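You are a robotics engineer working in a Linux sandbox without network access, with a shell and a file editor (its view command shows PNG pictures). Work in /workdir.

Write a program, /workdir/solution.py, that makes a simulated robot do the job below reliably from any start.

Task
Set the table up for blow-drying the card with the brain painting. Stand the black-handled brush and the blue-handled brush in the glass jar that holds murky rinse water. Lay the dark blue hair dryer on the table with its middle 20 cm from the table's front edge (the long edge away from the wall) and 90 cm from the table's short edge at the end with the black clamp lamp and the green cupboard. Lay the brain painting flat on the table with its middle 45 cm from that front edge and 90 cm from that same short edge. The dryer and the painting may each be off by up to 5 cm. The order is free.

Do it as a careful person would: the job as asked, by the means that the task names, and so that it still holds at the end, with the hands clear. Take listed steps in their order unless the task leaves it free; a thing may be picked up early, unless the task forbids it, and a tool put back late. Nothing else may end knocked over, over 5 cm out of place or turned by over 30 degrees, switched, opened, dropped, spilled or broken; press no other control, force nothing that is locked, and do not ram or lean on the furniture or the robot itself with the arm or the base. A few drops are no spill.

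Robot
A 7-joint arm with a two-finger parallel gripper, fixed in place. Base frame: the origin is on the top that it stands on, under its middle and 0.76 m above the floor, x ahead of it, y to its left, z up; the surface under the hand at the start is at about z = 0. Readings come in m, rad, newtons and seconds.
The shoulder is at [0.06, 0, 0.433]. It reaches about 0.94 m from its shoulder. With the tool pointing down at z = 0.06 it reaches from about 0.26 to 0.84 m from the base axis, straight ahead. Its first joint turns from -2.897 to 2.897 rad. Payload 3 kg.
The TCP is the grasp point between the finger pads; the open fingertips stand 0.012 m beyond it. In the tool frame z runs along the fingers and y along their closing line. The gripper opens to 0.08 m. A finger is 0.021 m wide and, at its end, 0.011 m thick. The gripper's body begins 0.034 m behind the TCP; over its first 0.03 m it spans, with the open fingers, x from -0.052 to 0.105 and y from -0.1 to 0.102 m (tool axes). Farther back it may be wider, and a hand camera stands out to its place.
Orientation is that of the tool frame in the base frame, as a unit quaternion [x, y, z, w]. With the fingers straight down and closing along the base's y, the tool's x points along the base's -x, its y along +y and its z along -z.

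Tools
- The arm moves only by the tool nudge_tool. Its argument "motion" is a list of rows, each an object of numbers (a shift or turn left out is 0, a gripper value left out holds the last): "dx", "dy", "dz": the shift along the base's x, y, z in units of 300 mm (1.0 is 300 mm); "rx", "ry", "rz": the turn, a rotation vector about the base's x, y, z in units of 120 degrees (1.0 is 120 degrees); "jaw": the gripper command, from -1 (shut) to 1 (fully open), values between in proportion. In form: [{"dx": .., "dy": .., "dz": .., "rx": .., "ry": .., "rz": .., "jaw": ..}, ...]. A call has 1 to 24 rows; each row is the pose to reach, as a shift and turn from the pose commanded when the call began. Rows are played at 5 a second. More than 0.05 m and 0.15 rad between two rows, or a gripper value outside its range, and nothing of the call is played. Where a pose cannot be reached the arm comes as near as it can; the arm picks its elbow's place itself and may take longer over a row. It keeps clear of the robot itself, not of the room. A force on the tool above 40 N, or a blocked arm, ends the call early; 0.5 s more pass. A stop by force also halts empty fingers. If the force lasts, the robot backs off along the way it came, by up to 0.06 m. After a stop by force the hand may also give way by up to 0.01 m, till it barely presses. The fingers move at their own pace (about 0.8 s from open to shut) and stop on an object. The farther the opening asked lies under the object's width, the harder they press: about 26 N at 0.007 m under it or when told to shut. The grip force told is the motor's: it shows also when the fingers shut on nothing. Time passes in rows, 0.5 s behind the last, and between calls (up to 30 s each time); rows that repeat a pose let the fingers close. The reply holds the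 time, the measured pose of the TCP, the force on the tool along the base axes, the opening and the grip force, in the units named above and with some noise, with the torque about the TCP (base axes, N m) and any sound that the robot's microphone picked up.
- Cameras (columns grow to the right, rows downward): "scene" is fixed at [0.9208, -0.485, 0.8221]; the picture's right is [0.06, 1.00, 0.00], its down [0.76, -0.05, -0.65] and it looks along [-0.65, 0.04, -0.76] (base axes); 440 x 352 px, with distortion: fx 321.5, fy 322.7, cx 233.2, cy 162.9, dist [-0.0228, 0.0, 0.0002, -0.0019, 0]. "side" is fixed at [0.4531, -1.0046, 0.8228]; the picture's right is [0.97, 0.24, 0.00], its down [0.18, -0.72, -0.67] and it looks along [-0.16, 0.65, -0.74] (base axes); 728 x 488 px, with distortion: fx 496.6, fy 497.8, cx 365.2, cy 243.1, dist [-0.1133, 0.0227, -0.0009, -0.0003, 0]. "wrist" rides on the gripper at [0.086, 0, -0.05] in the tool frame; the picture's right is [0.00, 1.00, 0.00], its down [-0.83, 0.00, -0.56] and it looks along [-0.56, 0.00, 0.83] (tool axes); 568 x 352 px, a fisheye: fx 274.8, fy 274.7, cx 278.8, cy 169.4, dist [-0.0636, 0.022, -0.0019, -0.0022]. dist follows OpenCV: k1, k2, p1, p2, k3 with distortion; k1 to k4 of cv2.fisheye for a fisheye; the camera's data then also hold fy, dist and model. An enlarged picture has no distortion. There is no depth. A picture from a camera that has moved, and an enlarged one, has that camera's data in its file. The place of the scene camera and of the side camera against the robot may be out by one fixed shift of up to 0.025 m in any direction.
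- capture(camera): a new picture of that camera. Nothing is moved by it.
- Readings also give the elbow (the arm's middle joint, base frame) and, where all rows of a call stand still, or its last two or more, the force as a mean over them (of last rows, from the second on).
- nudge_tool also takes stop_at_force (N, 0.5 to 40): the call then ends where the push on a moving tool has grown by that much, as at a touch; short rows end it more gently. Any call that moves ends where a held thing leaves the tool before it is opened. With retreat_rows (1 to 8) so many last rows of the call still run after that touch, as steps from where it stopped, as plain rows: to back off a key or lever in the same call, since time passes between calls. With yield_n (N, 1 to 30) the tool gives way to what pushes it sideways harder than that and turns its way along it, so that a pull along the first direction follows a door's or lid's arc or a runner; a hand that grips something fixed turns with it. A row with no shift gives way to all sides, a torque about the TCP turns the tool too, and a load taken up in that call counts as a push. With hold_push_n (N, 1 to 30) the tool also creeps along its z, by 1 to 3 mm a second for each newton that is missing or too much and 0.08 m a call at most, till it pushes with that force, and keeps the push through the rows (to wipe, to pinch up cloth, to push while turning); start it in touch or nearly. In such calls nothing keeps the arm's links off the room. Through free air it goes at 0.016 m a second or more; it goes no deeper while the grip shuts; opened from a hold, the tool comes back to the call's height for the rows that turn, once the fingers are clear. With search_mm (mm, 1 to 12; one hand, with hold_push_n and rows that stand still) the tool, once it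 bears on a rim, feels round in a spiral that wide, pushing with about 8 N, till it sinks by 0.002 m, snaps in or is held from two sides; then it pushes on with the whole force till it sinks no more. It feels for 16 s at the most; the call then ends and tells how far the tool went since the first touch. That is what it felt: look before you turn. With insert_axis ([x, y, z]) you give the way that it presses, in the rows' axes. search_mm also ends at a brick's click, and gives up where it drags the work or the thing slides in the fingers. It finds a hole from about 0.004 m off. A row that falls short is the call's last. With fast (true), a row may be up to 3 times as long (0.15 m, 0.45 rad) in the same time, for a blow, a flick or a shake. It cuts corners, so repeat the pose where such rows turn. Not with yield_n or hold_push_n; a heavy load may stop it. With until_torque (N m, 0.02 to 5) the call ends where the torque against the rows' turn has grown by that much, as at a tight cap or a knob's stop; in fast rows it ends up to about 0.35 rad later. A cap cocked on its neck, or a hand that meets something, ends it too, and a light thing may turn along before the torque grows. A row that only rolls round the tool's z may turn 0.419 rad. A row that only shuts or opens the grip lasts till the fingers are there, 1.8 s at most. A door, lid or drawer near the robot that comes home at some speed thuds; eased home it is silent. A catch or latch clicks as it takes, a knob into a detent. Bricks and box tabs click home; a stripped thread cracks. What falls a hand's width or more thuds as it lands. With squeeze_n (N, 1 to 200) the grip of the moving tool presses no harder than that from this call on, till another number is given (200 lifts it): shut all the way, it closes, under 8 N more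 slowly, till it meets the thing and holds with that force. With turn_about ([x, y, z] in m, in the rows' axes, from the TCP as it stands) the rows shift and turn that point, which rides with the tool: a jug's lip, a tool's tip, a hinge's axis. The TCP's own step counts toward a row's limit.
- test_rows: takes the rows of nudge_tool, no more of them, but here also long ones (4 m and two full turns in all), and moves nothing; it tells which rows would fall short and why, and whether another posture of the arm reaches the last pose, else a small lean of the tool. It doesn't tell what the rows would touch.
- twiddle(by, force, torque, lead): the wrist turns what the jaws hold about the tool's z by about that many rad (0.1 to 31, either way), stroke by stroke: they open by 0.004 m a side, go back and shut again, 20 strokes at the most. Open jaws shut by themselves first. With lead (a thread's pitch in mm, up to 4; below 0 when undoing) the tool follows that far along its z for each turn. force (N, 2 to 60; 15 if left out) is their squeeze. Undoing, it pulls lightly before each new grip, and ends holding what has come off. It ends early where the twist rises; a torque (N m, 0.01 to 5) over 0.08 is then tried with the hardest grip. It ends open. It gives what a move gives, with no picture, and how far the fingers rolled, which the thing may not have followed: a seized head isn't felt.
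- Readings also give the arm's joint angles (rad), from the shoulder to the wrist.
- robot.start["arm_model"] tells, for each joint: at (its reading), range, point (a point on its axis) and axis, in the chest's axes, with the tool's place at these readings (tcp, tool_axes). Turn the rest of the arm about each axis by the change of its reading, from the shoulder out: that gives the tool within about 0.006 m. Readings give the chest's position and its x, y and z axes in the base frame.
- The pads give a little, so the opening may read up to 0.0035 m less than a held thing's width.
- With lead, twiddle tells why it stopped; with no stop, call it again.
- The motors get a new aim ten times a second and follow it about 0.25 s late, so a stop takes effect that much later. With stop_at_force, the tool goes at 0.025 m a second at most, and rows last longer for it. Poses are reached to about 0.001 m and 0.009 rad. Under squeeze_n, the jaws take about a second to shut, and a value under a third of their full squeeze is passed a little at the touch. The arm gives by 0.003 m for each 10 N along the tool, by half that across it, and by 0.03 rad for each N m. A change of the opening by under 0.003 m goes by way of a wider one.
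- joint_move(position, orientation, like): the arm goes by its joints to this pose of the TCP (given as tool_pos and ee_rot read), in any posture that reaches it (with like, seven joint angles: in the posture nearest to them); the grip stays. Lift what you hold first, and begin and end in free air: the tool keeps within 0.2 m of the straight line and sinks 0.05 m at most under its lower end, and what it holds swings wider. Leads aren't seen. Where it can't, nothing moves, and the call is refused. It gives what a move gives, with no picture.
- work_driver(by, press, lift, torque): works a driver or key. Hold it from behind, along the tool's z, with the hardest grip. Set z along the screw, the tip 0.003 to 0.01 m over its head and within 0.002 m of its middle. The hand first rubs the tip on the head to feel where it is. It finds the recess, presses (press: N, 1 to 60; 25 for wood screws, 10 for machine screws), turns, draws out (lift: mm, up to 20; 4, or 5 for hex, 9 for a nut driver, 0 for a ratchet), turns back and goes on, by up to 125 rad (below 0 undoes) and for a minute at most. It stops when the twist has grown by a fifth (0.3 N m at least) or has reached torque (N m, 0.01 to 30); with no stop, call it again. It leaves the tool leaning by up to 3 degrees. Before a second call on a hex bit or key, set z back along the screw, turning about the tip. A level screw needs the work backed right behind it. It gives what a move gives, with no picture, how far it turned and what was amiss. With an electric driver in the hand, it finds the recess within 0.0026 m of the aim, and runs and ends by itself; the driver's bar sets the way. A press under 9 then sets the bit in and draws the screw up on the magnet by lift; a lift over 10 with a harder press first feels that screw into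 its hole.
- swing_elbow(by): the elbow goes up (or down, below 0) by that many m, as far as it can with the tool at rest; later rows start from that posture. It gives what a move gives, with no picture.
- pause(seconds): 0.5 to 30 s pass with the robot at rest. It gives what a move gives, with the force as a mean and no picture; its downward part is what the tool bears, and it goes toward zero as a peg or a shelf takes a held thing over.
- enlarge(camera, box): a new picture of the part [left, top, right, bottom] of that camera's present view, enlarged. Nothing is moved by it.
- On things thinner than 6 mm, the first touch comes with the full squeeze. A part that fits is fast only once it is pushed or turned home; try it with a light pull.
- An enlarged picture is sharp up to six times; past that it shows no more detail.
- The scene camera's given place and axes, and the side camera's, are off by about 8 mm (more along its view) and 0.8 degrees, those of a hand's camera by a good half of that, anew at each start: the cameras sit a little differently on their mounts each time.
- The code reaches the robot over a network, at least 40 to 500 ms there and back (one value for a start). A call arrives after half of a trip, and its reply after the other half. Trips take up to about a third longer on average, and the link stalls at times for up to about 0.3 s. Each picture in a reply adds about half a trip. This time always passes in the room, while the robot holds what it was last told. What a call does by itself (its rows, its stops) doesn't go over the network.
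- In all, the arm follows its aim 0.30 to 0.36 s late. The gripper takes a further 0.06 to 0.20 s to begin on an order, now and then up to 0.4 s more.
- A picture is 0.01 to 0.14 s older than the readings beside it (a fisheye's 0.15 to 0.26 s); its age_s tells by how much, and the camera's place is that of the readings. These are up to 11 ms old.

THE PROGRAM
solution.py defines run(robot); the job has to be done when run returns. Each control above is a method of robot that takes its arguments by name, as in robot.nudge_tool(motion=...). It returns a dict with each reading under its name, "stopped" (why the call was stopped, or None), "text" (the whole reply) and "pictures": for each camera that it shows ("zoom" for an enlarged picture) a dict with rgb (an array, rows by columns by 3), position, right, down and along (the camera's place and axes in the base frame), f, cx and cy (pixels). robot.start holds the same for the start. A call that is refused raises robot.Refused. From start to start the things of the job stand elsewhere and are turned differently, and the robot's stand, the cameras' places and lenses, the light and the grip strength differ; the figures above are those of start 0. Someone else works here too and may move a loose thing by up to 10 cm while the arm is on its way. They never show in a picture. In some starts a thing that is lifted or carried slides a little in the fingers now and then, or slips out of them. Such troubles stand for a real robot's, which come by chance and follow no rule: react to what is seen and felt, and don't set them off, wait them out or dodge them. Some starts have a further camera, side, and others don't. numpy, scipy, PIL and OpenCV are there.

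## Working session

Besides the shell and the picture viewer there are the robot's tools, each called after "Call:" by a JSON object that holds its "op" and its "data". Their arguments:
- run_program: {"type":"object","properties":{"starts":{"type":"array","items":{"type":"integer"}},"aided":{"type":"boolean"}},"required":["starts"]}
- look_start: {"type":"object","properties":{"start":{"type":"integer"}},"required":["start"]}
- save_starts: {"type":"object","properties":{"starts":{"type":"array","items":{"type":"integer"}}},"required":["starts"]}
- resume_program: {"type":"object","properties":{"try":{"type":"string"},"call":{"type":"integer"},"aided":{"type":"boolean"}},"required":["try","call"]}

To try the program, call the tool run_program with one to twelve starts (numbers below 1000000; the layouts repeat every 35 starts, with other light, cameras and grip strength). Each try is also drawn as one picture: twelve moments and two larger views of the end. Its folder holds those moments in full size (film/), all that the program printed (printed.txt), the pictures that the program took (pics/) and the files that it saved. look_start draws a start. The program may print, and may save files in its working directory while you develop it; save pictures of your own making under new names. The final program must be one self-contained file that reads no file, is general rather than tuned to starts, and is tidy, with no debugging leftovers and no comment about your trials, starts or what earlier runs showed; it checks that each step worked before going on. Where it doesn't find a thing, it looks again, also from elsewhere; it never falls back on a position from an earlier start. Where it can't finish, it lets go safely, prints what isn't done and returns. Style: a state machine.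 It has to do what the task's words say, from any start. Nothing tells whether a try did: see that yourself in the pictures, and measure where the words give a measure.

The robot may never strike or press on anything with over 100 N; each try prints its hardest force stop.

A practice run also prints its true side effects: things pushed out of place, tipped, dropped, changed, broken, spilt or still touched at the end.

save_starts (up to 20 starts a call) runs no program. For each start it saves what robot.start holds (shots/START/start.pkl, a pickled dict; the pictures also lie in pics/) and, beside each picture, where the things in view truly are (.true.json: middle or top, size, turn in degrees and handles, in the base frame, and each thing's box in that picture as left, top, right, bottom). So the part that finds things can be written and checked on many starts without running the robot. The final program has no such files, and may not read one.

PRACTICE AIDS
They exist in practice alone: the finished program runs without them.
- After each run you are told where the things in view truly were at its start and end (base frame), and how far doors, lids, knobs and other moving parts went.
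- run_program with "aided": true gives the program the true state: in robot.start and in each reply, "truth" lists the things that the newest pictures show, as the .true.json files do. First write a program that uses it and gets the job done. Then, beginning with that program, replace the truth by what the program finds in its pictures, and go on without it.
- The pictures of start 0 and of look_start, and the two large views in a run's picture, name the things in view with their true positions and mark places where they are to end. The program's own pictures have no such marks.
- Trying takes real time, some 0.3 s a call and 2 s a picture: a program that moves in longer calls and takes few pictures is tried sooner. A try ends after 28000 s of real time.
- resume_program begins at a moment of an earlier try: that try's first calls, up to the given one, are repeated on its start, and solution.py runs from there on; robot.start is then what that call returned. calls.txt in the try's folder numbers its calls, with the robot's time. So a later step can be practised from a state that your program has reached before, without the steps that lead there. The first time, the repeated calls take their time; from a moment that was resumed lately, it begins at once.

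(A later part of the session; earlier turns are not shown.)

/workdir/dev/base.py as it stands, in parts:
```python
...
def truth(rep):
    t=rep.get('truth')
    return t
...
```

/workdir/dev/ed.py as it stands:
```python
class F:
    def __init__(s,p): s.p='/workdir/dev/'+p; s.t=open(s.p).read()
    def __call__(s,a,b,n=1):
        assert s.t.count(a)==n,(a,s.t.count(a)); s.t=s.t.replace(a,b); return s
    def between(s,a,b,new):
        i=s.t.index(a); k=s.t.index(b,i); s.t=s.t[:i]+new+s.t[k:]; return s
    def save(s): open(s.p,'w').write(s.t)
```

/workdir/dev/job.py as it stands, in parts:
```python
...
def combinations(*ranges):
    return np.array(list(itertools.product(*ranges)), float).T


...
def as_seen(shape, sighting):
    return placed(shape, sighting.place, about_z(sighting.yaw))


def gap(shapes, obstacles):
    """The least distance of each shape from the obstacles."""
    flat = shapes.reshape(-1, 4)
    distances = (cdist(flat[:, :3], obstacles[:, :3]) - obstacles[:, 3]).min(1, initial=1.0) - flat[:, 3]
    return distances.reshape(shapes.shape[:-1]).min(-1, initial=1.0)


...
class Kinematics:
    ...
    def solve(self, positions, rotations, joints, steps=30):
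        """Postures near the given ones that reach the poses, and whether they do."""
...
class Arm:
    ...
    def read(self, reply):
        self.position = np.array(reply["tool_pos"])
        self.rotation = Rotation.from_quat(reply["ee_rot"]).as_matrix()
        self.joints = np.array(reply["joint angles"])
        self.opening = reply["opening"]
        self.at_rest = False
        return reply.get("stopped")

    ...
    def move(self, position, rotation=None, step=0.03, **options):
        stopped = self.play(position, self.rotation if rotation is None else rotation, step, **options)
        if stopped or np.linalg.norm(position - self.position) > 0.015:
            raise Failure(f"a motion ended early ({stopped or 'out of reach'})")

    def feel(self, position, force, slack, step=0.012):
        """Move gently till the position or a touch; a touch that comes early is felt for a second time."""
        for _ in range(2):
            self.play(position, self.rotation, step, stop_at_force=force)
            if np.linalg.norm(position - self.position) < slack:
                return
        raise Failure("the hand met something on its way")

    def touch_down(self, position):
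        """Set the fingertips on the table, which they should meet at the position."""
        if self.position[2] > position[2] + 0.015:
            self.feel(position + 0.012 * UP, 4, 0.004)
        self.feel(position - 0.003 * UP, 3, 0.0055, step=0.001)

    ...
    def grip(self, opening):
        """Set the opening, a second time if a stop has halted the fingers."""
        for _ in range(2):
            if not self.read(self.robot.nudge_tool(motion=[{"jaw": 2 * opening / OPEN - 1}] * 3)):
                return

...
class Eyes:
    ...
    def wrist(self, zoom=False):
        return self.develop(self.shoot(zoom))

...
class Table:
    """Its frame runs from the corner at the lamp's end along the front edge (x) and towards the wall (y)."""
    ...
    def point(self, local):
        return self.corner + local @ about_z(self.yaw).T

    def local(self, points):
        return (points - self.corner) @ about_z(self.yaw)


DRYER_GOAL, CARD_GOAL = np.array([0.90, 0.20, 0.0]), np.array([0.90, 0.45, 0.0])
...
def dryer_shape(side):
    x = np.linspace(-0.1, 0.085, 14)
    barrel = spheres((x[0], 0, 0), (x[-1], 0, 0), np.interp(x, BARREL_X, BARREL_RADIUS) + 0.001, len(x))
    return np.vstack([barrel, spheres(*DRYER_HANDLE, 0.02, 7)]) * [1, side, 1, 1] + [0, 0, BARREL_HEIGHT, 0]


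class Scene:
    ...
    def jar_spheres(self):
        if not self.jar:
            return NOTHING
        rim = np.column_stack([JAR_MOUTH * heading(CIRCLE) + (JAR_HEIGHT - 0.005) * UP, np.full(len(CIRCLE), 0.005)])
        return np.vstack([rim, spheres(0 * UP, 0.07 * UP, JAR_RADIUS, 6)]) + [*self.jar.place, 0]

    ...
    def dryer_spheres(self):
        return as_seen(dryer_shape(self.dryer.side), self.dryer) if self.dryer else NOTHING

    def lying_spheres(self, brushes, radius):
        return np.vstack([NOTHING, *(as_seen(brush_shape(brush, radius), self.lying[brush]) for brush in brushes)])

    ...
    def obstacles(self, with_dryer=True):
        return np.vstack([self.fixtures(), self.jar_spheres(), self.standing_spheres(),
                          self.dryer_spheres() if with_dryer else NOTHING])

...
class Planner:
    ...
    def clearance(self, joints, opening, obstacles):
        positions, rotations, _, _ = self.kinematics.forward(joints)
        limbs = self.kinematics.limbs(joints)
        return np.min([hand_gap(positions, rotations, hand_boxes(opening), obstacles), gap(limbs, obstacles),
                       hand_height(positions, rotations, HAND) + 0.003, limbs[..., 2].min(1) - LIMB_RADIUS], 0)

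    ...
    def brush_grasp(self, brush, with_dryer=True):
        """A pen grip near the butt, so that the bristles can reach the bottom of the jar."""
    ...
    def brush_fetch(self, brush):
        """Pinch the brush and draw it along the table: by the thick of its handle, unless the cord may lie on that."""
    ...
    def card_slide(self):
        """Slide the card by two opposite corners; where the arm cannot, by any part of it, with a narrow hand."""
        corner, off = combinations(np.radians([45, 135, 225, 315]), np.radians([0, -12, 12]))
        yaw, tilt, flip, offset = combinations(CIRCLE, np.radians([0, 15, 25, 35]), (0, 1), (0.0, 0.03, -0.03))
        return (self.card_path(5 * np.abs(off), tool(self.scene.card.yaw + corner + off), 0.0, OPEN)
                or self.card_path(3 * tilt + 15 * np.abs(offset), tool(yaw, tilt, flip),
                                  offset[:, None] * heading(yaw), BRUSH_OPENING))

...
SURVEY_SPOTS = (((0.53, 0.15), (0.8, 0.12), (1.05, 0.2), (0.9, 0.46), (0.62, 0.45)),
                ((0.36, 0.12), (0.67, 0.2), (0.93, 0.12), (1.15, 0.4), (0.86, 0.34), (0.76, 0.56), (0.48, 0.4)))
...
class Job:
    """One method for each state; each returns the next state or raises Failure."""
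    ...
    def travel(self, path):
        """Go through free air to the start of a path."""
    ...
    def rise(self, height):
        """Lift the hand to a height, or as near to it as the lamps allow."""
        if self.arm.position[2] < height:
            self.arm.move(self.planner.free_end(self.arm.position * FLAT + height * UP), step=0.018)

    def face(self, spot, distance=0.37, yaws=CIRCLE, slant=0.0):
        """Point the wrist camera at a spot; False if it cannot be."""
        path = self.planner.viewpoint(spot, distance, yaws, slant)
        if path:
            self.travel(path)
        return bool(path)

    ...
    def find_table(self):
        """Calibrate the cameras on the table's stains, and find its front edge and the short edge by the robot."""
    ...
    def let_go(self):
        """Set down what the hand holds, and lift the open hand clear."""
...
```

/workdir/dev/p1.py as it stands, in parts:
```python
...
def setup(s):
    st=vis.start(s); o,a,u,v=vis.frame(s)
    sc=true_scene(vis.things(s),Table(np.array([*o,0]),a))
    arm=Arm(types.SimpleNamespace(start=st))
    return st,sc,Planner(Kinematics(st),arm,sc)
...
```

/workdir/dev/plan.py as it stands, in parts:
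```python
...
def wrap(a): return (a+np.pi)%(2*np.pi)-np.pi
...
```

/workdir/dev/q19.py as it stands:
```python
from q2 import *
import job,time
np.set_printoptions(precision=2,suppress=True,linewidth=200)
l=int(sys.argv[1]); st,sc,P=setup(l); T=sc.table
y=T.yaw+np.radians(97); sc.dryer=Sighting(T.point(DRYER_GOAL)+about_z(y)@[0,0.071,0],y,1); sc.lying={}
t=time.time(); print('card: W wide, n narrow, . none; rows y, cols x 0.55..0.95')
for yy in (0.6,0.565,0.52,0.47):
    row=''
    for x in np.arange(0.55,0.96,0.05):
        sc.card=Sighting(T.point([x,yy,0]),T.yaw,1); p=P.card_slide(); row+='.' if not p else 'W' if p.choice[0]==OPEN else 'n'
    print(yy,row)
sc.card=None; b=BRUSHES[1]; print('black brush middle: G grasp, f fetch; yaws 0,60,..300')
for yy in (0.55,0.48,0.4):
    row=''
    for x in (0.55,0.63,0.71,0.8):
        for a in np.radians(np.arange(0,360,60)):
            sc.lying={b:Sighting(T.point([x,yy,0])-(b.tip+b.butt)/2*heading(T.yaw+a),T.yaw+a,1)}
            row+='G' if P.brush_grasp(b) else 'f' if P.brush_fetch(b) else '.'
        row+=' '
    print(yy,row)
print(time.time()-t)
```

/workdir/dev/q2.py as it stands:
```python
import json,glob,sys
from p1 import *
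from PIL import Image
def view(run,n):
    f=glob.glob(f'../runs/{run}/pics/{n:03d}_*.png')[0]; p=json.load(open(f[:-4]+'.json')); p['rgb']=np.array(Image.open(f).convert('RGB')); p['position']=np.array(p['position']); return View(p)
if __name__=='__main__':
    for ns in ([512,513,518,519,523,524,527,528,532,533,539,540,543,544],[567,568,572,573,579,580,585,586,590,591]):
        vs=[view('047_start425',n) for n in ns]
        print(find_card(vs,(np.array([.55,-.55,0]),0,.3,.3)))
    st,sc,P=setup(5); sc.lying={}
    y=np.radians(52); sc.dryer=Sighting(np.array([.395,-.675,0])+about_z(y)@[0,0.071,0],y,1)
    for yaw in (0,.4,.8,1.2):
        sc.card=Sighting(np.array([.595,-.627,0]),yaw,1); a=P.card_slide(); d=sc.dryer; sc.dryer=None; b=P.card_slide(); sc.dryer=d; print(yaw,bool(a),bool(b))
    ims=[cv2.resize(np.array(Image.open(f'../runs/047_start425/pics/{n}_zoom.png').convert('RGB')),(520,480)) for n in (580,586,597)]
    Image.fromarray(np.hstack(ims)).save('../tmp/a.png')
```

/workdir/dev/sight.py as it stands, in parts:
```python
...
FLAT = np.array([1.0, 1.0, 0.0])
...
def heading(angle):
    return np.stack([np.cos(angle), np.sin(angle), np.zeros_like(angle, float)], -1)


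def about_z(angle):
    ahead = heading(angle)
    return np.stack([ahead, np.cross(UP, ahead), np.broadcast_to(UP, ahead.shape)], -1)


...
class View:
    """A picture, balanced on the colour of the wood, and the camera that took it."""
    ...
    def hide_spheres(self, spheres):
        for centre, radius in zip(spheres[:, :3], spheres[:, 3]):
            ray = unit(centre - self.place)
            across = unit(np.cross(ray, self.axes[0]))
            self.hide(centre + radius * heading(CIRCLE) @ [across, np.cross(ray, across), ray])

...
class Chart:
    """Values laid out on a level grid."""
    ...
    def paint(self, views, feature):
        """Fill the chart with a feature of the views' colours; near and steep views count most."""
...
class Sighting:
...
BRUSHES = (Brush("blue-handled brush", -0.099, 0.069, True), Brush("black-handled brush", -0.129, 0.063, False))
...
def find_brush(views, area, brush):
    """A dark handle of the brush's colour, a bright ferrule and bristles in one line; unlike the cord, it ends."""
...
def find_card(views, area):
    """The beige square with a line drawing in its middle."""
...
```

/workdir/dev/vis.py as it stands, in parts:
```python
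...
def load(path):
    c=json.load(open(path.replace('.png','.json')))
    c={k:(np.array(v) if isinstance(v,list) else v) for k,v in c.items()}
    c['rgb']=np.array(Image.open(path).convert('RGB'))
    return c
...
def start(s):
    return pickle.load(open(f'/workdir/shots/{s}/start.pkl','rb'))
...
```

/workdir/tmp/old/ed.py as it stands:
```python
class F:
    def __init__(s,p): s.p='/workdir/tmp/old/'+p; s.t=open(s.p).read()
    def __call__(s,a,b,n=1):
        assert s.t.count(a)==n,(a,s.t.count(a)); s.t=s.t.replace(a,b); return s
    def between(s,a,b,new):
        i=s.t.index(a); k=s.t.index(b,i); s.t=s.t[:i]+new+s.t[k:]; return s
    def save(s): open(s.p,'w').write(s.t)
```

```bash
cd /workdir/dev; python3 - <<'E'
from ed import F
F('job.py')("combinations(order[begin:begin + 120], (0.0, -0.7, 0.7))","combinations(order[begin:begin + 120], (0.0, -0.7, 0.7, -1.2, 1.2))").save()
E
(python3 p1.py $(seq 0 17) > ../tmp/p1a.txt 2>&1 &  python3 p1.py $(seq 18 34) > ../tmp/p1b.txt 2>&1; wait); cat ../tmp/p1a.txt ../tmp/p1b.txt; (python3 q19.py 27 > ../tmp/a.txt & python3 q19.py 16 > ../tmp/b.txt; wait); cat ../tmp/a.txt ../tmp/b.txt
```

```text
0 blue f1 t10 s0 e45 b132 l15 d18 r3; FETCH blac [ 0. -9.] t0 r0 x0; RISE blac f0 t10 s0 e45 b117 l15 d18 r3; dry h15 t-15 lean15 up5; card q3=0.5 10s
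1 blue f0 t10 s0 e45 b123 l15 d18 r3; blac f1 t10 s0 e45 b123 l15 d18 r3; dry h15 t-81 lean15 up5; card q3=0.5 9s
2 blue f1 t10 s0 e45 b97 l5 d18 r3; blac f1 t10 s0 e45 b97 l5 d18 r3; dry h-15 t63 lean0 up5; card q3=0.6 6s
3 blue f1 t10 s0 e56 b130 l15 d18 r3; blac f0 t10 s0 e45 b130 l15 d18 r3; dry h-45 t121 lean23 up5; card q3=0.5 6s
4 blue f0 t10 s0 e45 b125 l15 d18 r3; blac f0 t10 s0 e45 b125 l15 d18 r3; dry h15 t-133 lean11 up5; card q3=0.5 5s
5 blac f1 t10 s0 e45 b121 l15 d18 r3; FETCH blue [-16.  -6.] t-20 r0 x-15; blue f1 t10 s0 e45 b121 l15 d18 r3; dry h15 t-124 lean11 up5; card q3=0.5 5s
6 RISE blue f1 t10 s0 e45 b131 l15 d18 r2; RISE blac f0 t10 s0 e45 b108 l15 d18 r3; dry h0 t-11 lean15 up5; card q3=0.5 5s
7 blue f1 t10 s0 e45 b95 l5 d18 r3; blac f1 t10 s0 e45 b95 l5 d18 r3; dry h15 t1 lean25 up5; card q3=0.5 5s
8 blue f0 t10 s0 e70 b104 l5 d35 r3; blac f0 t10 s0 e45 b119 l15 d18 r3; dry h0 t2 lean15 up5; card q3=0.5 6s
9 RISE blue f0 t10 s0 e45 b128 l15 d18 r3; RISE blac f1 t10 s0 e45 b128 l15 d18 r3; dry h15 t-48 lean15 up5; card q3=0.6 6s
10 blue f1 t10 s0 e45 b128 l15 d18 r3; RISE blac f0 t10 s0 e45 b128 l15 d18 r3; dry h-15 t151 lean0 up5; card q3=0.5 5s
11 blue f0 t10 s0 e45 b124 l15 d18 r3; blac f0 t10 s0 e45 b124 l15 d18 r3; dry h-30 t130 lean8 up5; card q3=0.5 5s
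12 blue f1 t10 s0 e45 b126 l15 d18 r3; blac f1 t10 s0 e45 b126 l15 d18 r3; dry h-30 t32 lean14 up5; card q3=0.5 5s
13 blue f0 t10 s0 e45 b136 l15 d18 r3; blac f0 t10 s0 e45 b136 l15 d18 r3; dry h15 t-72 lean15 up5; card q3=0.6 5s
14 blue f1 t10 s0 e45 b124 l15 d18 r3; RISE blac f1 t10 s0 e70 b124 l15 d18 r3; dry h15 t-78 lean0 up5; card q3=0.5 5s
15 blue f1 t10 s0 e45 b127 l15 d18 r3; blac f1 t10 s0 e45 b127 l15 d18 r3; dry h15 t-45 lean8 up5; card q3=0.5 6s
16 blue f0 t10 s0 e45 b112 l5 d18 r3; blac f1 t10 s0 e45 b112 l5 d18 r3; dry h15 t-4 lean15 up5; card q3=0.4 6s
17 blue f1 t10 s0 e45 b135 l15 d18 r3; blac f0 t10 s0 e45 b120 l15 d18 r3; dry h15 t3 lean28 up5; card q3=0.5 4s
18 blue f0 t18 s0 e36 b136 l15 d18 r3; blac f1 t10 s0 e45 b121 l15 d18 r3; dry h-15 t58 lean15 up5; card q3=0.5 6s
19 blue f0 t10 s0 e45 b125 l15 d18 r3; blac f1 t10 s0 e45 b110 l5 d18 r3; dry h-15 t151 lean8 up5; card q3=0.6 8s
20 blue f0 t10 s0 e45 b133 l15 d18 r3; blac f0 t10 s0 e45 b133 l15 d18 r3; dry h15 t8 lean34 up5; card q3=0.5 8s
21 RISE blue f1 t10 s0 e45 b127 l15 d18 r5; blac f0 t10 s0 e45 b127 l15 d18 r3; dry h-15 t73 lean11 up5; card q3=0.4 6s
22 RISE blac f0 t10 s0 e45 b116 l15 d18 r3; FETCH blue [-6.  6.] t0 r0 x0; blue f1 t10 s0 e45 b131 l15 d18 r3; dry h0 t2 lean15 up5; card q3=0.5 8s
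23 blac f0 t10 s0 e45 b121 l15 d18 r3; FETCH blue [2. 5.] t-10 r0 x0; RISE blue f1 t10 s0 e45 b148 l15 d35 r3; dry h-90 t81 lean34 up5; card q3=0.5 8s
24 blue f1 t10 s0 e45 b96 l5 d18 r5; RISE blac f1 t10 s0 e45 b96 l5 d18 r3; dry h-60 t114 lean23 up5; card q3=0.5 4s
25 blue f0 t18 s0 e36 b127 l15 d18 r3; RISE blac f1 t10 s0 e45 b127 l15 d18 r3; dry h15 t-80 lean0 up5; card q3=0.5 6s
26 blue f1 t10 s0 e45 b128 l15 d18 r3; RISE blac f0 t10 s0 e45 b128 l15 d18 r3; dry h-15 t32 lean15 up5; card q3=0.4 7s
27 blue f1 t10 s0 e45 b130 l15 d18 r3; blac f1 t10 s0 e45 b130 l15 d18 r3; dry h15 t-76 lean0 up5; card q3=0.5 6s
28 blue f0 t10 s0 e45 b134 l15 d18 r3; blac f1 t10 s0 e45 b120 l15 d35 r3; dry h15 t-71 lean7 up5; card q3=0.5 6s
29 blue f0 t10 s0 e45 b131 l15 d18 r3; RISE blac f0 t10 s0 e45 b131 l15 d18 r3; dry h-30 t54 lean8 up5; card q3=0.5 4s
30 blac f1 t10 s0 e45 b137 l15 d18 r3; FETCH blue [-5.  7.] t0 r14 x0; blue f1 t10 s0 e45 b137 l15 d18 r3; dry h0 t-11 lean15 up5; card q3=0.5 9s
31 blac f1 t10 s0 e45 b110 l15 d18 r3; FETCH blue [-9.  2.] t0 r-10 x0; blue f0 t10 s0 e45 b95 l5 d18 r3; dry h-15 t58 lean15 up5; card q3=0.5 10s
32 blue f1 t10 s0 e45 b132 l15 d18 r3; blac f0 t10 s0 e45 b132 l15 d18 r3; dry h15 t-12 lean15 up5; card q3=0.5 6s
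33 blue f1 t10 s0 e45 b91 l5 d18 r3; RISE blac f0 t10 s0 e45 b106 l5 d18 r3; dry h15 t-33 lean14 up5; card q3=0.5 6s
34 RISE blue f0 t10 s0 e45 b120 l15 d18 r3; blac f0 t10 s0 e45 b120 l15 d18 r3; dry h0 t-9 lean15 up5; card q3=0.5 4s
card: W wide, n narrow, . none; rows y, cols x 0.55..0.95
0.6 ..nnnnWWn
0.565 nnnnnWWWW
0.52 WWWWWWWWW
0.47 WWWWWWWWW
black brush middle: G grasp, f fetch; yaws 0,60,..300
0.55 fGGfff fGGGff GGGGff GGGGGG 
0.48 GGGGGG GGGGGG GGGGGG GGGGGG 
0.4 GGGGGG GGGGGG GGGGGG GffGGG 
67.27992415428162
card: W wide, n narrow, . none; rows y, cols x 0.55..0.95
0.6 .nnWWWWWW
0.565 .nnWWWWWW
0.52 .nWWWWWWW
0.47 .nnWWWWWW
black brush middle: G grasp, f fetch; yaws 0,60,..300
0.55 ...f.. ff.Gf. GGGGGG GGGGGG 
0.48 ...f.. f.GGG. GGGGGG GGGGGG 
0.4 ..ff.. ffGGGf GGGGGG GffGGG 
137.32183361053467
```

```bash
cd /workdir/dev; cat > q21.py <<'E'
from q2 import *
import job,time
np.set_printoptions(precision=3,suppress=True,linewidth=200)
for l in map(int,sys.argv[1:]):
    st,sc,P=setup(l); T=sc.table
    y=T.yaw+np.radians(97); sc.dryer=Sighting(T.point(DRYER_GOAL)+about_z(y)@[0,0.071,0],y,1); sc.lying={}
    t=time.time(); p=P.card_slide()
    K=P.kinematics; j=p.joints[None]; g=[]
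    for a,b in zip(p.positions,p.rotations):
        j,_=K.solve(a[None],b[None],j,steps=8); g.append(P.clearance(j,p.choice[0],sc.obstacles())[0])
    print(l,T.local(sc.card.place),'%.0f'%np.degrees(wrap(sc.card.yaw-T.yaw)),p.choice,p.joints,np.array(g),'%.1f'%(time.time()-t))
E
python3 q21.py 0 1 2 3 4 5 6 7 8 9 10 11 12 13 14 15 16 27 34
```

```text
0 [0.767 0.565 0.   ] -179 [0.08] [-1.125  0.662  0.534  2.031 -0.586  0.602 -1.773] [0.009 0.044 0.044 0.044 0.044 0.086] 0.2
1 [0.767 0.565 0.   ] -179 [0.08] [-1.125  0.661  0.534  2.032 -0.586  0.601 -0.202] [0.009 0.044 0.044 0.044 0.042 0.087] 0.2
2 [0.767 0.565 0.   ] -179 [0.08] [ 0.793  0.318  0.406  2.594 -0.46   0.281  0.032] [0.036 0.044 0.044 0.044 0.042 0.081] 0.1
3 [0.767 0.565 0.   ] -179 [0.08] [-1.125  0.662  0.534  2.031 -0.586  0.602 -1.773] [0.009 0.044 0.044 0.044 0.044 0.086] 0.1
4 [0.767 0.565 0.   ] -179 [0.08] [-1.125  0.662  0.534  2.031 -0.586  0.602 -0.202] [0.009 0.044 0.044 0.044 0.042 0.086] 0.1
5 [0.767 0.565 0.   ] -179 [0.08] [-1.125  0.662  0.534  2.031 -0.586  0.601 -1.773] [0.009 0.044 0.044 0.044 0.044 0.086] 0.1
6 [0.767 0.565 0.   ] -179 [0.08] [-1.125  0.662  0.534  2.031 -0.585  0.602 -1.773] [0.009 0.044 0.044 0.044 0.044 0.086] 0.1
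7 [0.767 0.565 0.   ] -179 [0.08] [-1.124  0.662  0.534  2.031 -0.586  0.602 -0.202] [0.009 0.044 0.044 0.044 0.042 0.087] 0.2
8 [0.767 0.565 0.   ] -179 [0.08] [-1.125  0.662  0.534  2.03  -0.585  0.602 -0.203] [0.009 0.044 0.044 0.044 0.042 0.086] 0.1
9 [0.765 0.566 0.   ] -174 [0.08] [-1.157  0.67   0.568  2.037 -0.624  0.609 -3.409] [0.01  0.044 0.044 0.044 0.044 0.089] 0.2
10 [0.767 0.565 0.   ] -179 [0.08] [-1.125  0.662  0.534  2.031 -0.586  0.602 -0.202] [0.009 0.044 0.044 0.044 0.042 0.086] 0.2
11 [0.767 0.565 0.   ] -179 [0.08] [-1.125  0.662  0.534  2.031 -0.585  0.602 -1.773] [0.009 0.044 0.044 0.044 0.044 0.086] 0.2
12 [0.767 0.565 0.   ] -179 [0.08] [-1.125  0.662  0.534  2.032 -0.586  0.601 -0.202] [0.009 0.044 0.044 0.044 0.042 0.086] 0.2
13 [0.77  0.568 0.   ] -177 [0.08] [-1.138  0.675  0.555  2.019 -0.608  0.615 -3.361] [0.009 0.044 0.044 0.044 0.044 0.088] 0.2
14 [0.767 0.565 0.   ] -179 [0.08] [-1.125  0.662  0.534  2.031 -0.586  0.602 -1.773] [0.009 0.044 0.044 0.044 0.044 0.086] 0.2
15 [0.767 0.565 0.   ] -179 [0.08] [-1.125  0.662  0.534  2.031 -0.586  0.602 -1.773] [0.009 0.044 0.044 0.044 0.044 0.086] 0.2
16 [0.767 0.566 0.   ] -178 [0.08] [ 0.796  0.319  0.405  2.594 -0.461  0.281  0.028] [0.036 0.044 0.044 0.044 0.041 0.081] 0.2
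27 [0.767 0.565 0.   ] -179 [0.08] [-1.124  0.662  0.534  2.031 -0.586  0.601 -0.202] [0.009 0.044 0.044 0.044 0.042 0.087] 0.1
34 [0.767 0.565 0.   ] -179 [0.08] [-1.125  0.662  0.534  2.031 -0.585  0.602 -0.202] [0.009 0.044 0.044 0.044 0.042 0.086] 0.1
```

```bash
cd /workdir/dev; ls ../runs/054_start447/ ; ls ../runs/054_start447/pics | grep png | head -80 | tr '\n' ' '; cat ../runs/054_start447/printed.txt; cat ../runs/054_start454/printed.txt; cat ../runs/054_start450/printed.txt; cat b10.py
```

```text
calls.txt
film
film.png
pics
printed.txt
solution.py
000_scene.png 000_side.png 000_wrist.png 006_wrist.png 011_wrist.png 016_wrist.png 020_wrist.png 023_wrist.png 028_wrist.png 033_wrist.png 038_wrist.png 039_zoom.png 043_wrist.png 044_zoom.png 054_wrist.png 055_zoom.png 060_wrist.png 061_zoom.png 068_wrist.png 069_zoom.png 074_wrist.png 075_zoom.png 079_zoom.png 084_zoom.png 089_zoom.png 093_wrist.png 094_zoom.png 099_wrist.png 115_zoom.png 119_zoom.png 130_zoom.png 134_zoom.png 139_zoom.png 142_wrist.png 159_wrist.png 160_zoom.png 164_wrist.png 165_zoom.png 171_wrist.png 172_zoom.png 175_wrist.png 176_zoom.png 182_wrist.png 183_zoom.png 188_wrist.png 189_zoom.png 192_zoom.png 196_zoom.png 201_zoom.png 205_wrist.png 206_zoom.png 210_wrist.png 211_zoom.png 215_wrist.png 216_zoom.png 219_wrist.png 220_zoom.png 224_wrist.png 225_zoom.png 231_wrist.png 232_zoom.png 235_wrist.png 236_zoom.png 241_wrist.png 242_zoom.png 245_zoom.png 252_zoom.png 256_zoom.png 261_wrist.png 274_wrist.png 275_zoom.png 279_wrist.png 280_zoom.png 289_wrist.png 290_zoom.png 294_wrist.png 295_zoom.png 301_wrist.png 302_zoom.png 306_wrist.png AIM_BRUSH: a motion ended early (the held thing left the tool; the commanded pose is now the measured one)
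GRASP_DRYER: a motion ended early (stopped in row 7: the held thing left the tool; the commanded pose is now the measured one)
Not done: the black-handled brush does not stand in the jar; the brain painting is not at its place
Not done: the blue-handled brush does not stand in the jar
FETCH_BRUSH: the hand met something on its way
FETCH_BRUSH: the hand met something on its way
FETCH_BRUSH: the hand met something on its way
FETCH_BRUSH: the hand met something on its way
Done.
import sys,harness,pickle,glob,sight
from sight import *
names={'blue-handled brush':'round brush','black-handled brush':'flat brush'}
def comps(C,brush,poses):
    dark, blue, bright, hairy = C
    shaft = np.linspace(brush.butt + 0.008, FERRULE[0] - 0.003, 16); lettering = (shaft > -0.06) & (shaft < -0.01); arc = np.exp(1j * np.linspace(-1.1, 1.1, 9))
    handle = dark.ridge(poses, shaft); let=bright.ridge(poses, shaft[lettering])
    handle[:, lettering] = np.maximum(handle[:, lettering], let)
    return dict(handle=handle,let=let,whole=dark.under(poses, shaft[~lettering], 0.0).mean(1),
      ferrule=bright.ridge(poses, np.linspace(FERRULE[0] + 0.002, FERRULE[1] - 0.002, 6)),
      bristles=hairy.under(poses, np.linspace(FERRULE[1] + 0.004, brush.tip - 0.006, 2), 0.0).mean(1),
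      beyond=np.min([np.ptp(dark.under(poses, brush.butt - reach * arc.real, reach * arc.imag), 1) for reach in (0.01, 0.018, 0.026)], 0),
      colour=brush.resembles(blue.under(poses, shaft[2:], 0.0).mean(1)))
def variant(c,brush,fer,pen):
    f=c['ferrule']
    f={'mean':f.mean(1),'halves':np.minimum(f[:,:3].mean(1),f[:,3:].mean(1)),'low4':np.sort(f,1)[:,:4].mean(1),'low3':np.sort(f,1)[:,:3].mean(1)}[fer]
    return c['colour']*c['whole']*c['handle'].mean(1).clip(0)**0.8*f.clip(0)**0.5*(0.5+0.5*c['bristles'])*(1-(0.2 if brush.blue else pen)*ramp(c['beyond'],0.25,0.6))
V=[('mean',0.6),('halves',0.4),('halves',0.3),('low4',0.3)]
if __name__=='__main__':
  out=[]
  runs=sorted(p.split('/')[-2] for p in glob.glob('../runs/*/rec.pkl'))[::-1][:int(sys.argv[2])][int(sys.argv[1])::2]
  for r in runs:
   try:
    for run,n,vs in harness.dataset(r,'find_brush'):
      b=[x for x in BRUSHES if x.name==n['args'][0]][0]; t=n['truth'].get(names[b.name])
      if not t or len(vs)>=3 or n.get('held'): continue
      C=[Chart(n['area'], 0.004, 0.00125).paint(vs, f) for f in (lacquer, navy, metal, hair)]; dark=C[0]
      lines = (dark.map - smooth(dark.map, 5) > 0.2) & (dark.map > 0.6); seeds = dark.grid[::3, ::3, :2][lines[::3, ::3]]
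      if not len(seeds): continue
      yaws=np.radians(np.arange(0,360,4)); P=np.column_stack([np.repeat(seeds, len(yaws), 0), np.tile(yaws, len(seeds))])
      s=np.concatenate([variant(comps(C,b,P[i:i+8000]),b,'mean',0.3) for i in range(0,len(P),8000)])
      mid=P[:,:2]+(b.tip+b.butt)/2*heading(P[:,2])[:,:2]; dist=np.linalg.norm(mid-t['centre'][:2],axis=1); dy=np.abs(wrap(P[:,2]-np.radians(t['yaw'])))
      row=[]
      for m in ((dist<0.015)&(dy<0.15),(dist>0.04)|(dy>0.5)):
          Q=P[m][np.argsort(-s[m])[:150]]
          row.append([best_fit(lambda p:variant(comps(C,b,p),b,*v),Q,(0.002,0.002,0.03))[1] if len(Q) else 0 for v in V])
      out.append((run,n['call'],b.blue,t['centre'][2],row))
   except Exception as e: print(r,repr(e))
   pickle.dump(out,open(f'/workdir/tmp/b10_{sys.argv[1]}.pkl','wb'))
```

```bash
cd /workdir/dev; cat > q22.py <<'E'
from q2 import *
import glob,os
run=sys.argv[1]; ns=list(map(int,sys.argv[3:])); st,sc,P=setup(int(sys.argv[2])); T=sc.table
vs=[view(run,n) for n in ns]
area=(T.point([0.78,0.35,0]),T.yaw,0.55,0.38)
im=np.stack([Chart(area,0.002,0.001).paint(vs,lambda c:c[...,k]).map for k in range(3)],-1)
im=np.nan_to_num(im).clip(0,255).astype('u1')[::-1].copy()
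for x in np.arange(0.3,1.31,0.1): cv2.putText(im,'%.1f'%x,(int((x-0.23)*1000)-10,755),0,0.4,(255,255,0))
for y in np.arange(0,0.71,0.1): cv2.putText(im,'%.1f'%y,(0,int((0.73-y)*1000)+4),0,0.4,(255,255,0))
Image.fromarray(im).save('../tmp/a.png')
E
python3 q22.py 054_start447 27 160 165 172 176 183
```

```text
(no output)
```

View /workdir/tmp/a.png

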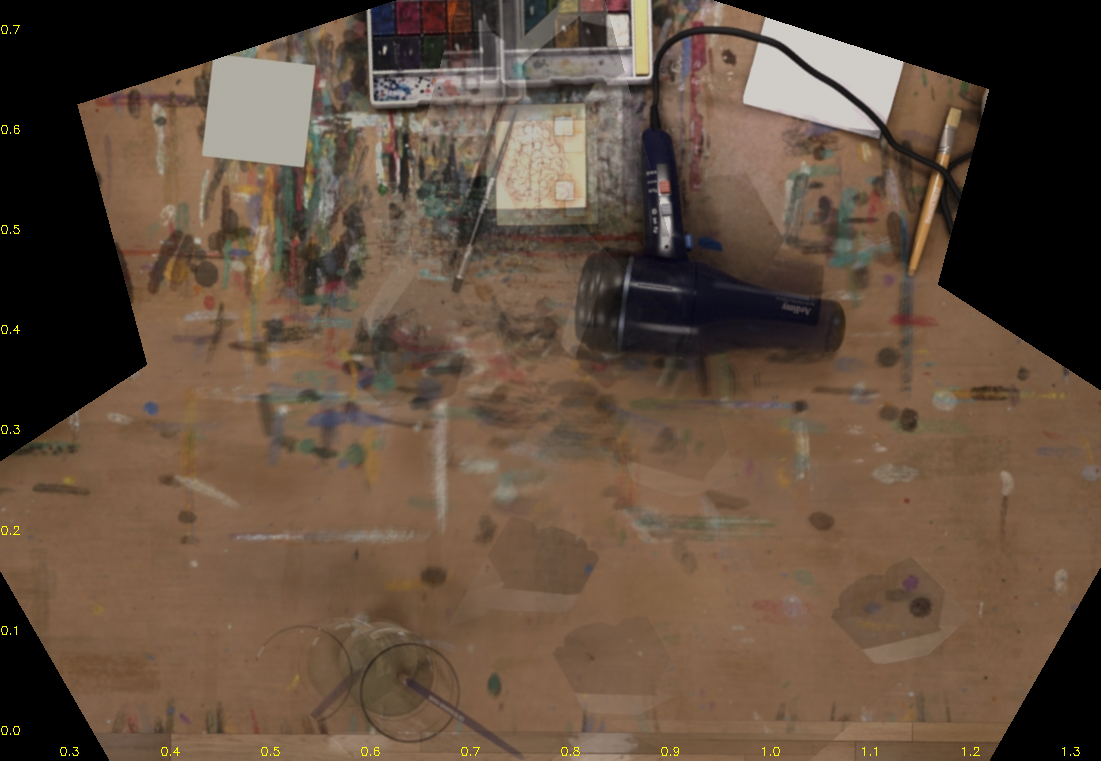

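```bash
cd /workdir/dev; cat > collect.py <<'E'
"""development only: gathers calibrated views with the truth"""
import pickle, numpy as np, cv2, traceback, harness
NAMES={'blue-handled brush':'round brush','black-handled brush':'flat brush'}
def wrap(G):
    from types import SimpleNamespace
    g=SimpleNamespace(**G)
    def run(robot):
        rec=harness.Rec(robot); rec.file=open('log.txt','w'); job=g.Job(rec); sc=job.scene; arm=job.arm
        rng=np.random.default_rng(int(abs(robot.start['pictures']['wrist']['f'])*1000))
        for k in range(3):
            try: job.find_table(); break
            except g.Failure as e: print(e); job.failures+=1
        T=sc.table
        def pack(v):
            return dict(lens=dict(v.lens,rgb=cv2.imencode('.png',v.lens['rgb'])[1]),place=v.place,axes=v.axes,mask=cv2.imencode('.png',np.isnan(v.rgb[...,0]).astype('u1'))[1],truth=dict(rec.truth))
        def sync():
            t=rec.truth; c=lambda n:np.array(t[n]['centre'])*g.FLAT
            if 'rinse water jar' in t: sc.jar=g.Sighting(c('rinse water jar'),0,1)
            if 'hair dryer' in t:
                y=np.radians(t['hair dryer']['yaw']); sc.dryer=g.Sighting(c('hair dryer')+g.about_z(y)@[0,0.071,0],y,1)
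            if 'brain painting' in t:
                k=np.array(t['brain painting']['corners']); sc.card=g.Sighting(c('brain painting'),np.arctan2(*(k[1]-k[0])[1::-1]),1)
            for b in g.BRUSHES:
                n=NAMES[b.name]
                if n in t:
                    y=np.radians(t[n]['yaw']); sc.lying[b]=g.Sighting(c(n)-(b.tip+b.butt)/2*g.heading(y),y,1)
        def stage(name,sets):
            groups={}
            def attempt(f):
                try: f()
                except (g.Failure,rec.Refused) as e: print(name,e)
            for s in sets:
                wide,close=[],[]
                for spot in g.SURVEY_SPOTS[s]:
                    def f():
                        if job.face(T.point([*spot,0])): wide.append(pack(job.eyes.wrist())); close.append(pack(job.eyes.wrist(zoom=True)))
                    attempt(f)
                groups['wide%d'%s],groups['close%d'%s]=wide,close
                sync()
            for key,seen,plan in [(b.name[:4],sc.lying[b],lambda b=b:job.planner.brush_grasp(b) or job.planner.brush_fetch(b)) for b in sc.lying]+([('card',sc.card,job.planner.card_slide)] if sc.card else []):
                def f():
                    if job.face(seen.place): groups['look_'+key]=[pack(job.eyes.wrist()),pack(job.eyes.wrist(zoom=True))]
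                    job.travel(plan()); groups['hover_'+key]=[pack(job.eyes.wrist())]
                attempt(f)
            sync()
            pickle.dump(dict(table=(T.corner,T.yaw),groups=groups),open('stage_%s.pkl'%name,'wb'))
        def shift(b,region):
            sync(); path=job.planner.brush_grasp(b)
            if not path: return
            old=sc.lying[b]
            for k in range(60):
                mid=T.point([rng.uniform(*region[0]),rng.uniform(*region[1]),0]); y=rng.uniform(-np.pi,np.pi)
                sc.lying[b]=g.Sighting(mid-(b.tip+b.butt)/2*g.heading(y),y,1)
                body=sc.lying_spheres([b],0.012)
                if g.gap(body,np.vstack([sc.dryer_spheres(),sc.jar_spheres(),sc.lying_spheres([o for o in sc.lying if o is not b],0.01)]))<0.01 or T.local(body[:,:3])[:,1].max()>0.6: continue
                goal=job.planner.brush_grasp(b)
                if goal and goal.choice[0]==path.choice[0]: break
            else:
                sc.lying[b]=old; return
            try:
                job.travel(path); job.eyes.wrist(); now=np.array(rec.truth[NAMES[b.name]]['centre'])*g.FLAT
                if np.linalg.norm(now-old.place-(b.tip+b.butt)/2*g.heading(old.yaw))>0.005: return
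                arm.move(path.positions[1],path.rotations[1]); arm.grip(g.BRUSH_OPENING); arm.touch_down(path.positions[-1]); arm.grip(0.0)
                arm.move(path.positions[1],step=0.02); job.rise(0.22)
                job.travel(goal); arm.move(goal.positions[1],goal.rotations[1]); arm.feel(goal.positions[-1]+0.004*g.UP,4,0.03)
            except (g.Failure,rec.Refused) as e: print('shift',e)
            try: job.let_go()
            except (g.Failure,rec.Refused) as e: print('let go',e)
        stage('0',[0])
        for b in g.BRUSHES: shift(b,((0.5,0.9),(0.36,0.56)))
        stage('1',[0,1])
        for b in g.BRUSHES: shift(b,((0.45,0.95),(0.3,0.56)))
        stage('2',[0])
    return run
E
cat > build.py <<'E'
import sys
src=open('/workdir/dev/sight.py').read().rstrip()+'\n\n\n'+open('/workdir/dev/job.py').read().split('# BEGIN\n')[1]
if '--dev' in sys.argv:
    src+='\n\nimport sys; sys.path.insert(0,"/workdir/dev"); import harness; run=harness.wrap(globals())\n'
if '--collect' in sys.argv:
    src+='\n\nimport sys; sys.path.insert(0,"/workdir/dev"); import collect; run=collect.wrap(globals())\n'
open('/workdir/solution.py','w').write(src)
E
python3 build.py --collect
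```

```text
(no output)
```

Call:
{"op": "run_program", "data": {"starts": [447,454], "aided": true}}

```text
start 447: the program ran to its end; ended at 517 s after 276 calls; force stops 0; side effects: none; picture: runs/059_start447/film.png
truly, at the start (base frame, m): flat brush middle [0.4, -0.339, 0.004], turned -158.0 degrees; rinse water jar middle [0.088, -0.549, 0.053], turned -173.0 degrees; round brush middle [0.228, -0.665, 0.004], turned 101.0 degrees; hair dryer middle [0.627, -0.506, 0.046], turned 128.0 degrees; work table front strip top [0.265, -0.654, 0.0], turned -45.0 degrees; brain painting middle [0.553, -0.32, 0.001]; paint-stained table middle top [0.438, -0.368, 0.0], turned -45.0 degrees; black lamp head middle [0.442, -0.039, 0.422], turned to -0.0 degrees (shut -25.0, open 40.0); white lamp head middle [0.846, -0.311, 0.442], turned to -0.0 degrees (shut -25.0, open 40.0); bottle cap middle [0.728, -0.014, 0.099], turned -30.0 degrees; bottle cap middle [0.781, -0.067, 0.099], turned -44.0 degrees; bottle cap middle [0.675, 0.039, 0.099], turned -30.0 degrees; black paint bottle middle [0.728, -0.014, 0.052], turned -30.0 degrees; red oxide paint bottle middle [0.781, -0.067, 0.052], turned -44.0 degrees; speckled paint box lid middle [0.636, -0.083, 0.009], turned to 180.0 degrees (shut 0.0, open 180.0); teal paint bottle middle [0.675, 0.039, 0.052], turned -30.0 degrees
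truly, at the end (base frame, m): flat brush middle [0.229, -0.249, 0.004], turned 68.0 degrees; rinse water jar middle [0.088, -0.549, 0.053], turned -173.0 degrees; round brush middle [0.467, -0.319, 0.004], turned 153.0 degrees; hair dryer middle [0.627, -0.506, 0.046], turned 128.0 degrees; work table front strip top [0.265, -0.654, 0.0], turned -45.0 degrees; brain painting middle [0.553, -0.32, 0.001]; paint-stained table middle top [0.438, -0.368, 0.0], turned -45.0 degrees; dryer speed switch middle [0.604, -0.455, 0.045], slid to -0.0 (shut 0.0, open 0.016); dryer heat switch middle [0.617, -0.439, 0.041], slid to 0.016 (shut 0.0, open 0.016); dryer filter lid middle [0.502, -0.462, 0.047], turned to -0.0 degrees (shut 0.0, open 110.0); cool shot button middle [0.598, -0.489, 0.031], slid to -0.0 (shut 0.0, open 0.004); yellow ochre paint pan middle [0.659, -0.262, 0.008], turned -43.0 degrees; sepia paint pan middle [0.677, -0.279, 0.008], turned -43.0 degrees; olive green paint pan middle [0.641, -0.245, 0.008], turned -43.0 degrees; paint box with a sponge middle [0.668, -0.265, 0.009], turned -43.0 degrees; white paint pan middle [0.695, -0.295, 0.008], turned -43.0 degrees
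truly, parts that move: black lamp head turns from -25 (shut) to 40 (open) degrees: -0 at the start, -0 to -0 on the way, -0 at the end; white lamp head turns from -25 (shut) to 40 (open) degrees: -0 at the start, -0 to -0 on the way, -0 at the end; speckled paint box lid turns from 0 (shut) to 180 (open) degrees: 180 at the start, 180 to 180 on the way, 180 at the end; dryer filter lid turns from 0 (shut) to 110 (open) degrees: -0 at the start, -0 to -0 on the way, -0 at the end; dryer speed switch slides from 0 (shut) to 16 (open) mm: -0 at the start, -0 to -0 on the way, -0 at the end; dryer heat switch slides from 0 (shut) to 16 (open) mm: 16 at the start, 16 to 16 on the way, 16 at the end; cool shot button slides from 0 (shut) to 4 (open) mm: -0 at the start, -0 to -0 on the way, -0 at the end
0 the arm finds no pose for the next step
shift a motion ended early (stopped in row 9: the held thing left the tool; the commanded pose is now the measured one)
1 the arm finds no pose for the next step
2 the arm finds no pose for the next step

start 454: the program ran to its end; ended at 436 s after 287 calls; force stops 0; side effects: none; picture: runs/059_start454/film.png
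truly, at the start (base frame, m): flat brush middle [0.357, -0.459, 0.004], turned -126.0 degrees; rinse water jar middle [0.02, -0.338, 0.053], turned 105.0 degrees; round brush middle [0.111, -0.479, 0.004], turned 24.0 degrees; hair dryer middle [0.656, -0.53, 0.046], turned 44.0 degrees; work table front strip top [0.265, -0.654, 0.0], turned -45.0 degrees; brain painting middle [0.553, -0.32, 0.001]; paint-stained table middle top [0.438, -0.368, 0.0], turned -45.0 degrees; black lamp head middle [0.442, -0.039, 0.422], turned to -0.0 degrees (shut -25.0, open 40.0)
truly, at the end (base frame, m): flat brush middle [0.447, -0.56, 0.004], turned 103.0 degrees; rinse water jar middle [0.02, -0.338, 0.053], turned 105.0 degrees; round brush middle [0.495, -0.345, 0.004], turned 141.0 degrees; hair dryer middle [0.656, -0.53, 0.046], turned 44.0 degrees; work table front strip top [0.265, -0.654, 0.0], turned -45.0 degrees; brain painting middle [0.556, -0.319, 0.001]; paint-stained table middle top [0.438, -0.368, 0.0], turned -45.0 degrees; dryer filter lid middle [0.686, -0.401, 0.047], turned to -0.0 degrees (shut 0.0, open 110.0); cool shot button middle [0.669, -0.499, 0.031], slid to -0.0 (shut 0.0, open 0.004); dryer speed switch middle [0.704, -0.501, 0.045], slid to -0.0 (shut 0.0, open 0.016); yellow ochre paint pan middle [0.659, -0.262, 0.008], turned -43.0 degrees; sepia paint pan middle [0.677, -0.279, 0.008], turned -43.0 degrees; olive green paint pan middle [0.641, -0.245, 0.008], turned -43.0 degrees; white paint pan middle [0.695, -0.295, 0.008], turned -43.0 degrees; paint box with a sponge middle [0.668, -0.265, 0.009], turned -43.0 degrees; viridian paint pan middle [0.623, -0.228, 0.008], turned -43.0 degrees
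truly, parts that move: black lamp head turns from -25 (shut) to 40 (open) degrees: -0 at the start, -0 to -0 on the way, -0 at the end; cool shot button slides from 0 (shut) to 4 (open) mm: -0 at the start, -0 to -0 on the way, -0 at the end; dryer speed switch slides from 0 (shut) to 16 (open) mm: -0 at the start, -0 to -0 on the way, -0 at the end; dryer heat switch slides from 0 (shut) to 16 (open) mm: 16 at the start, 16 to 16 on the way, 16 at the end; dryer filter lid turns from 0 (shut) to 110 (open) degrees: -0 at the start, -0 to -0 on the way, -0 at the end; white lamp head turns from -25 (shut) to 40 (open) degrees: -0 at the start, -0 to -0 on the way, -0 at the end
0 the arm finds no pose for the next step
1 the arm finds no pose for the next step
2 the arm finds no pose for the next step
```

```bash
cd /workdir/dev; ls -la ../runs/059_start447 ../runs/059_start454 | grep -v pics; cat > st.py <<'E'
import pickle,glob,sys
from job import *
import job
from PIL import Image
NAMES={'blue-handled brush':'round brush','black-handled brush':'flat brush'}
def unpack(d):
    v=View(dict(d['lens'],rgb=cv2.imdecode(d['lens']['rgb'],1))); v.place,v.axes=d['place'],d['axes']; v.rgb[cv2.imdecode(d['mask'],0)>0]=np.nan; v.truth=d['truth']; return v
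def stages(pattern='*'):
    for f in sorted(glob.glob('/workdir/runs/%s/stage_*.pkl'%pattern)):
        d=pickle.load(open(f,'rb')); yield f.split('/')[-2][4:].replace('start','')+'_'+f[-5],Table(*d['table']),d['groups']
def true_brush(t,b):
    t=t[NAMES[b.name]]; y=np.radians(t['yaw']); return Sighting(np.array(t['centre'])*FLAT-(b.tip+b.butt)/2*heading(y),y,t['centre'][2])
def true_dryer(t):
    y=np.radians(t['hair dryer']['yaw']); return Sighting(np.array(t['hair dryer']['centre'])*FLAT+about_z(y)@[0,0.071,0],y,1)
def true_card(t):
    k=np.array(t['brain painting']['corners']); return Sighting(np.array(t['brain painting']['centre'])*FLAT,np.arctan2(*(k[1]-k[0])[1::-1]),1)
def rgbchart(vs,area,h=0.004,step=0.00125):
    return np.nan_to_num(np.stack([Chart(area,h,step).paint(vs,lambda c:c[...,k]).map for k in range(3)],-1)).clip(0,255).astype('u1')
E
cat > s2.py <<'E'
from st import *
import sight
fits=[]; bf=sight.best_fit
def best_fit(*a):
    r=bf(*a); fits.append(r); return r
sight.best_fit=best_fit
for name,T,G in stages(sys.argv[1]):
    V={k:[unpack(d) for d in g] for k,g in G.items()}
    out=[]
    for s in '01':
        if 'close'+s not in V: continue
        c=V['close'+s]; t=c[-1].truth
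        fits.clear(); r=find_card(V['wide'+s]+c,(T.point([0.78,0.35,0]),T.yaw,0.52,0.37)); out.append('card%s %.2f'%(s,fits[-1][1] if fits else 0))
        for v in c: v.hide_spheres(as_seen(dryer_shape(1),true_dryer(t)))
        for b in BRUSHES:
            fits.clear(); r=find_brush(c,(T.point([0.78,0.3,0]),T.yaw,0.52,0.33),b); tb=true_brush(t,b)
            out.append('%s%s %.2f%s'%(b.name[:4],s,fits[-1][1],'' if np.linalg.norm(fits[-1][0][:2]-tb.place[:2])<0.012 else '!'))
    for k in V:
        if k[:4] in('look','hove'):
            t=V[k][-1].truth; fits.clear()
            if k.endswith('card'): tb=true_card(t); find_card(V[k],(tb.place,0.,.24,.24))
            else: b=[b for b in BRUSHES if b.name[:4]==k[-4:]][0]; tb=true_brush(t,b); find_brush(V[k],(tb.place,0.,.24,.24),b)
            out.append('%s %.2f%s'%(k,fits[-1][1] if fits else 0,'' if fits and np.linalg.norm(fits[-1][0][:2]-tb.place[:2])<0.012 else '!'))
    print(name,' '.join(out),flush=True)
E
(python3 s2.py 059_start447 > ../tmp/a.txt & python3 s2.py 059_start454 > ../tmp/b.txt; wait); cat ../tmp/a.txt ../tmp/b.txt
```

```text
../runs/059_start447:
total 29108
drwxr-xr-x   4 agent agent     4096 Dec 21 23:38 .
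drwxr-xr-x 213 agent agent    12288 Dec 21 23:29 ..
-rw-r--r--   1 agent agent     5702 Jan  1  1970 calls.txt
drwxr-xr-x   2 agent agent     4096 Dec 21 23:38 film
-rw-r--r--   1 agent agent  1668744 Jan  1  1970 film.png
-rw-r--r--   1 agent agent     1151 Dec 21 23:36 log.txt
-rw-r--r--   1 agent agent      246 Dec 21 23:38 printed.txt
-rw-r--r--   1 agent agent    83011 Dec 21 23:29 solution.py
-rw-r--r--   1 agent agent  7435901 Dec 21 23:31 stage_0.pkl
-rw-r--r--   1 agent agent 13031471 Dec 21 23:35 stage_1.pkl
-rw-r--r--   1 agent agent  7535372 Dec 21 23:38 stage_2.pkl

../runs/059_start454:
total 27168
drwxr-xr-x   4 agent agent     4096 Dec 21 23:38 .
drwxr-xr-x 213 agent agent    12288 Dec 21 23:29 ..
-rw-r--r--   1 agent agent     5930 Jan  1  1970 calls.txt
drwxr-xr-x   2 agent agent     4096 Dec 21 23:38 film
-rw-r--r--   1 agent agent  1674681 Jan  1  1970 film.png
-rw-r--r--   1 agent agent     1035 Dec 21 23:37 log.txt
-rw-r--r--   1 agent agent      126 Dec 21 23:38 printed.txt
-rw-r--r--   1 agent agent    83011 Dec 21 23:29 solution.py
-rw-r--r--   1 agent agent  6748745 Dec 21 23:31 stage_0.pkl
-rw-r--r--   1 agent agent 12293604 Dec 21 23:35 stage_1.pkl
-rw-r--r--   1 agent agent  6970499 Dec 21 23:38 stage_2.pkl
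447_0 card0 0.24 blue0 0.97 blac0 0.56 look_blue 0.96 hover_blue 0.97 look_blac 0.50 hover_blac 0.53 look_card 0.33!
447_1 card0 0.30 blue0 0.98 blac0 0.67 card1 0.32 blue1 0.80 blac1 0.64 look_blue 0.96 hover_blue 0.99 look_blac 0.67 hover_blac 0.62 look_card 0.39
447_2 card0 0.25 blue0 0.44 blac0 0.83 look_blue 0.60 hover_blue 0.45 look_blac 0.68 hover_blac 0.67 look_card 0.35
454_0 card0 0.80 blue0 0.49 blac0 0.54 look_blue 0.47 hover_blue 0.84 look_blac 0.72 hover_blac 0.55 look_card 0.84
454_1 card0 0.73 blue0 0.60 blac0 0.53 card1 0.78 blue1 0.75 blac1 0.40 look_blue 0.78 hover_blue 0.85 look_blac 0.46 hover_blac 0.52 look_card 0.75
454_2 card0 0.78 blue0 0.40 blac0 0.75 look_blue 0.28! hover_blue 0.28! look_blac 0.79 hover_blac 0.97 look_card 0.80
```

```bash
cd /workdir/dev; cat > s3.py <<'E'
from st import *
rows=[]
for name,T,G in stages(sys.argv[1]):
    if name[-1] not in sys.argv[2]: continue
    V={k:[unpack(d) for d in g] for k,g in G.items()}
    row=[]
    for vs in (V['wide0']+V['close0'],V['look_card'][:1],V['look_card'][1:]):
        tb=true_card(vs[-1].truth); im=rgbchart(vs,(tb.place,tb.yaw,0.09,0.09),0.001,0.0006); row.append(im)
        c=im[80:220,80:220].reshape(-1,3); print(name,np.percentile(c,[25,50,75],axis=0).round().tolist())
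    rows.append(np.hstack(row))
Image.fromarray(np.vstack(rows)).save('../tmp/a.png')
E
python3 s3.py '059*' 0
```

```text
447_0 [[186.0, 165.0, 142.0], [189.0, 178.0, 154.0], [191.0, 186.0, 168.0]]
447_0 [[180.0, 151.0, 124.0], [187.0, 167.0, 139.0], [188.0, 182.0, 155.0]]
447_0 [[175.0, 151.0, 121.0], [178.0, 168.0, 138.0], [179.0, 171.0, 152.0]]
454_0 [[195.0, 164.0, 140.0], [209.0, 179.0, 153.0], [224.0, 194.0, 168.0]]
454_0 [[196.0, 159.0, 133.0], [213.0, 177.0, 149.0], [234.0, 195.0, 168.0]]
454_0 [[183.0, 147.0, 117.0], [204.0, 168.0, 136.0], [220.0, 183.0, 152.0]]
```

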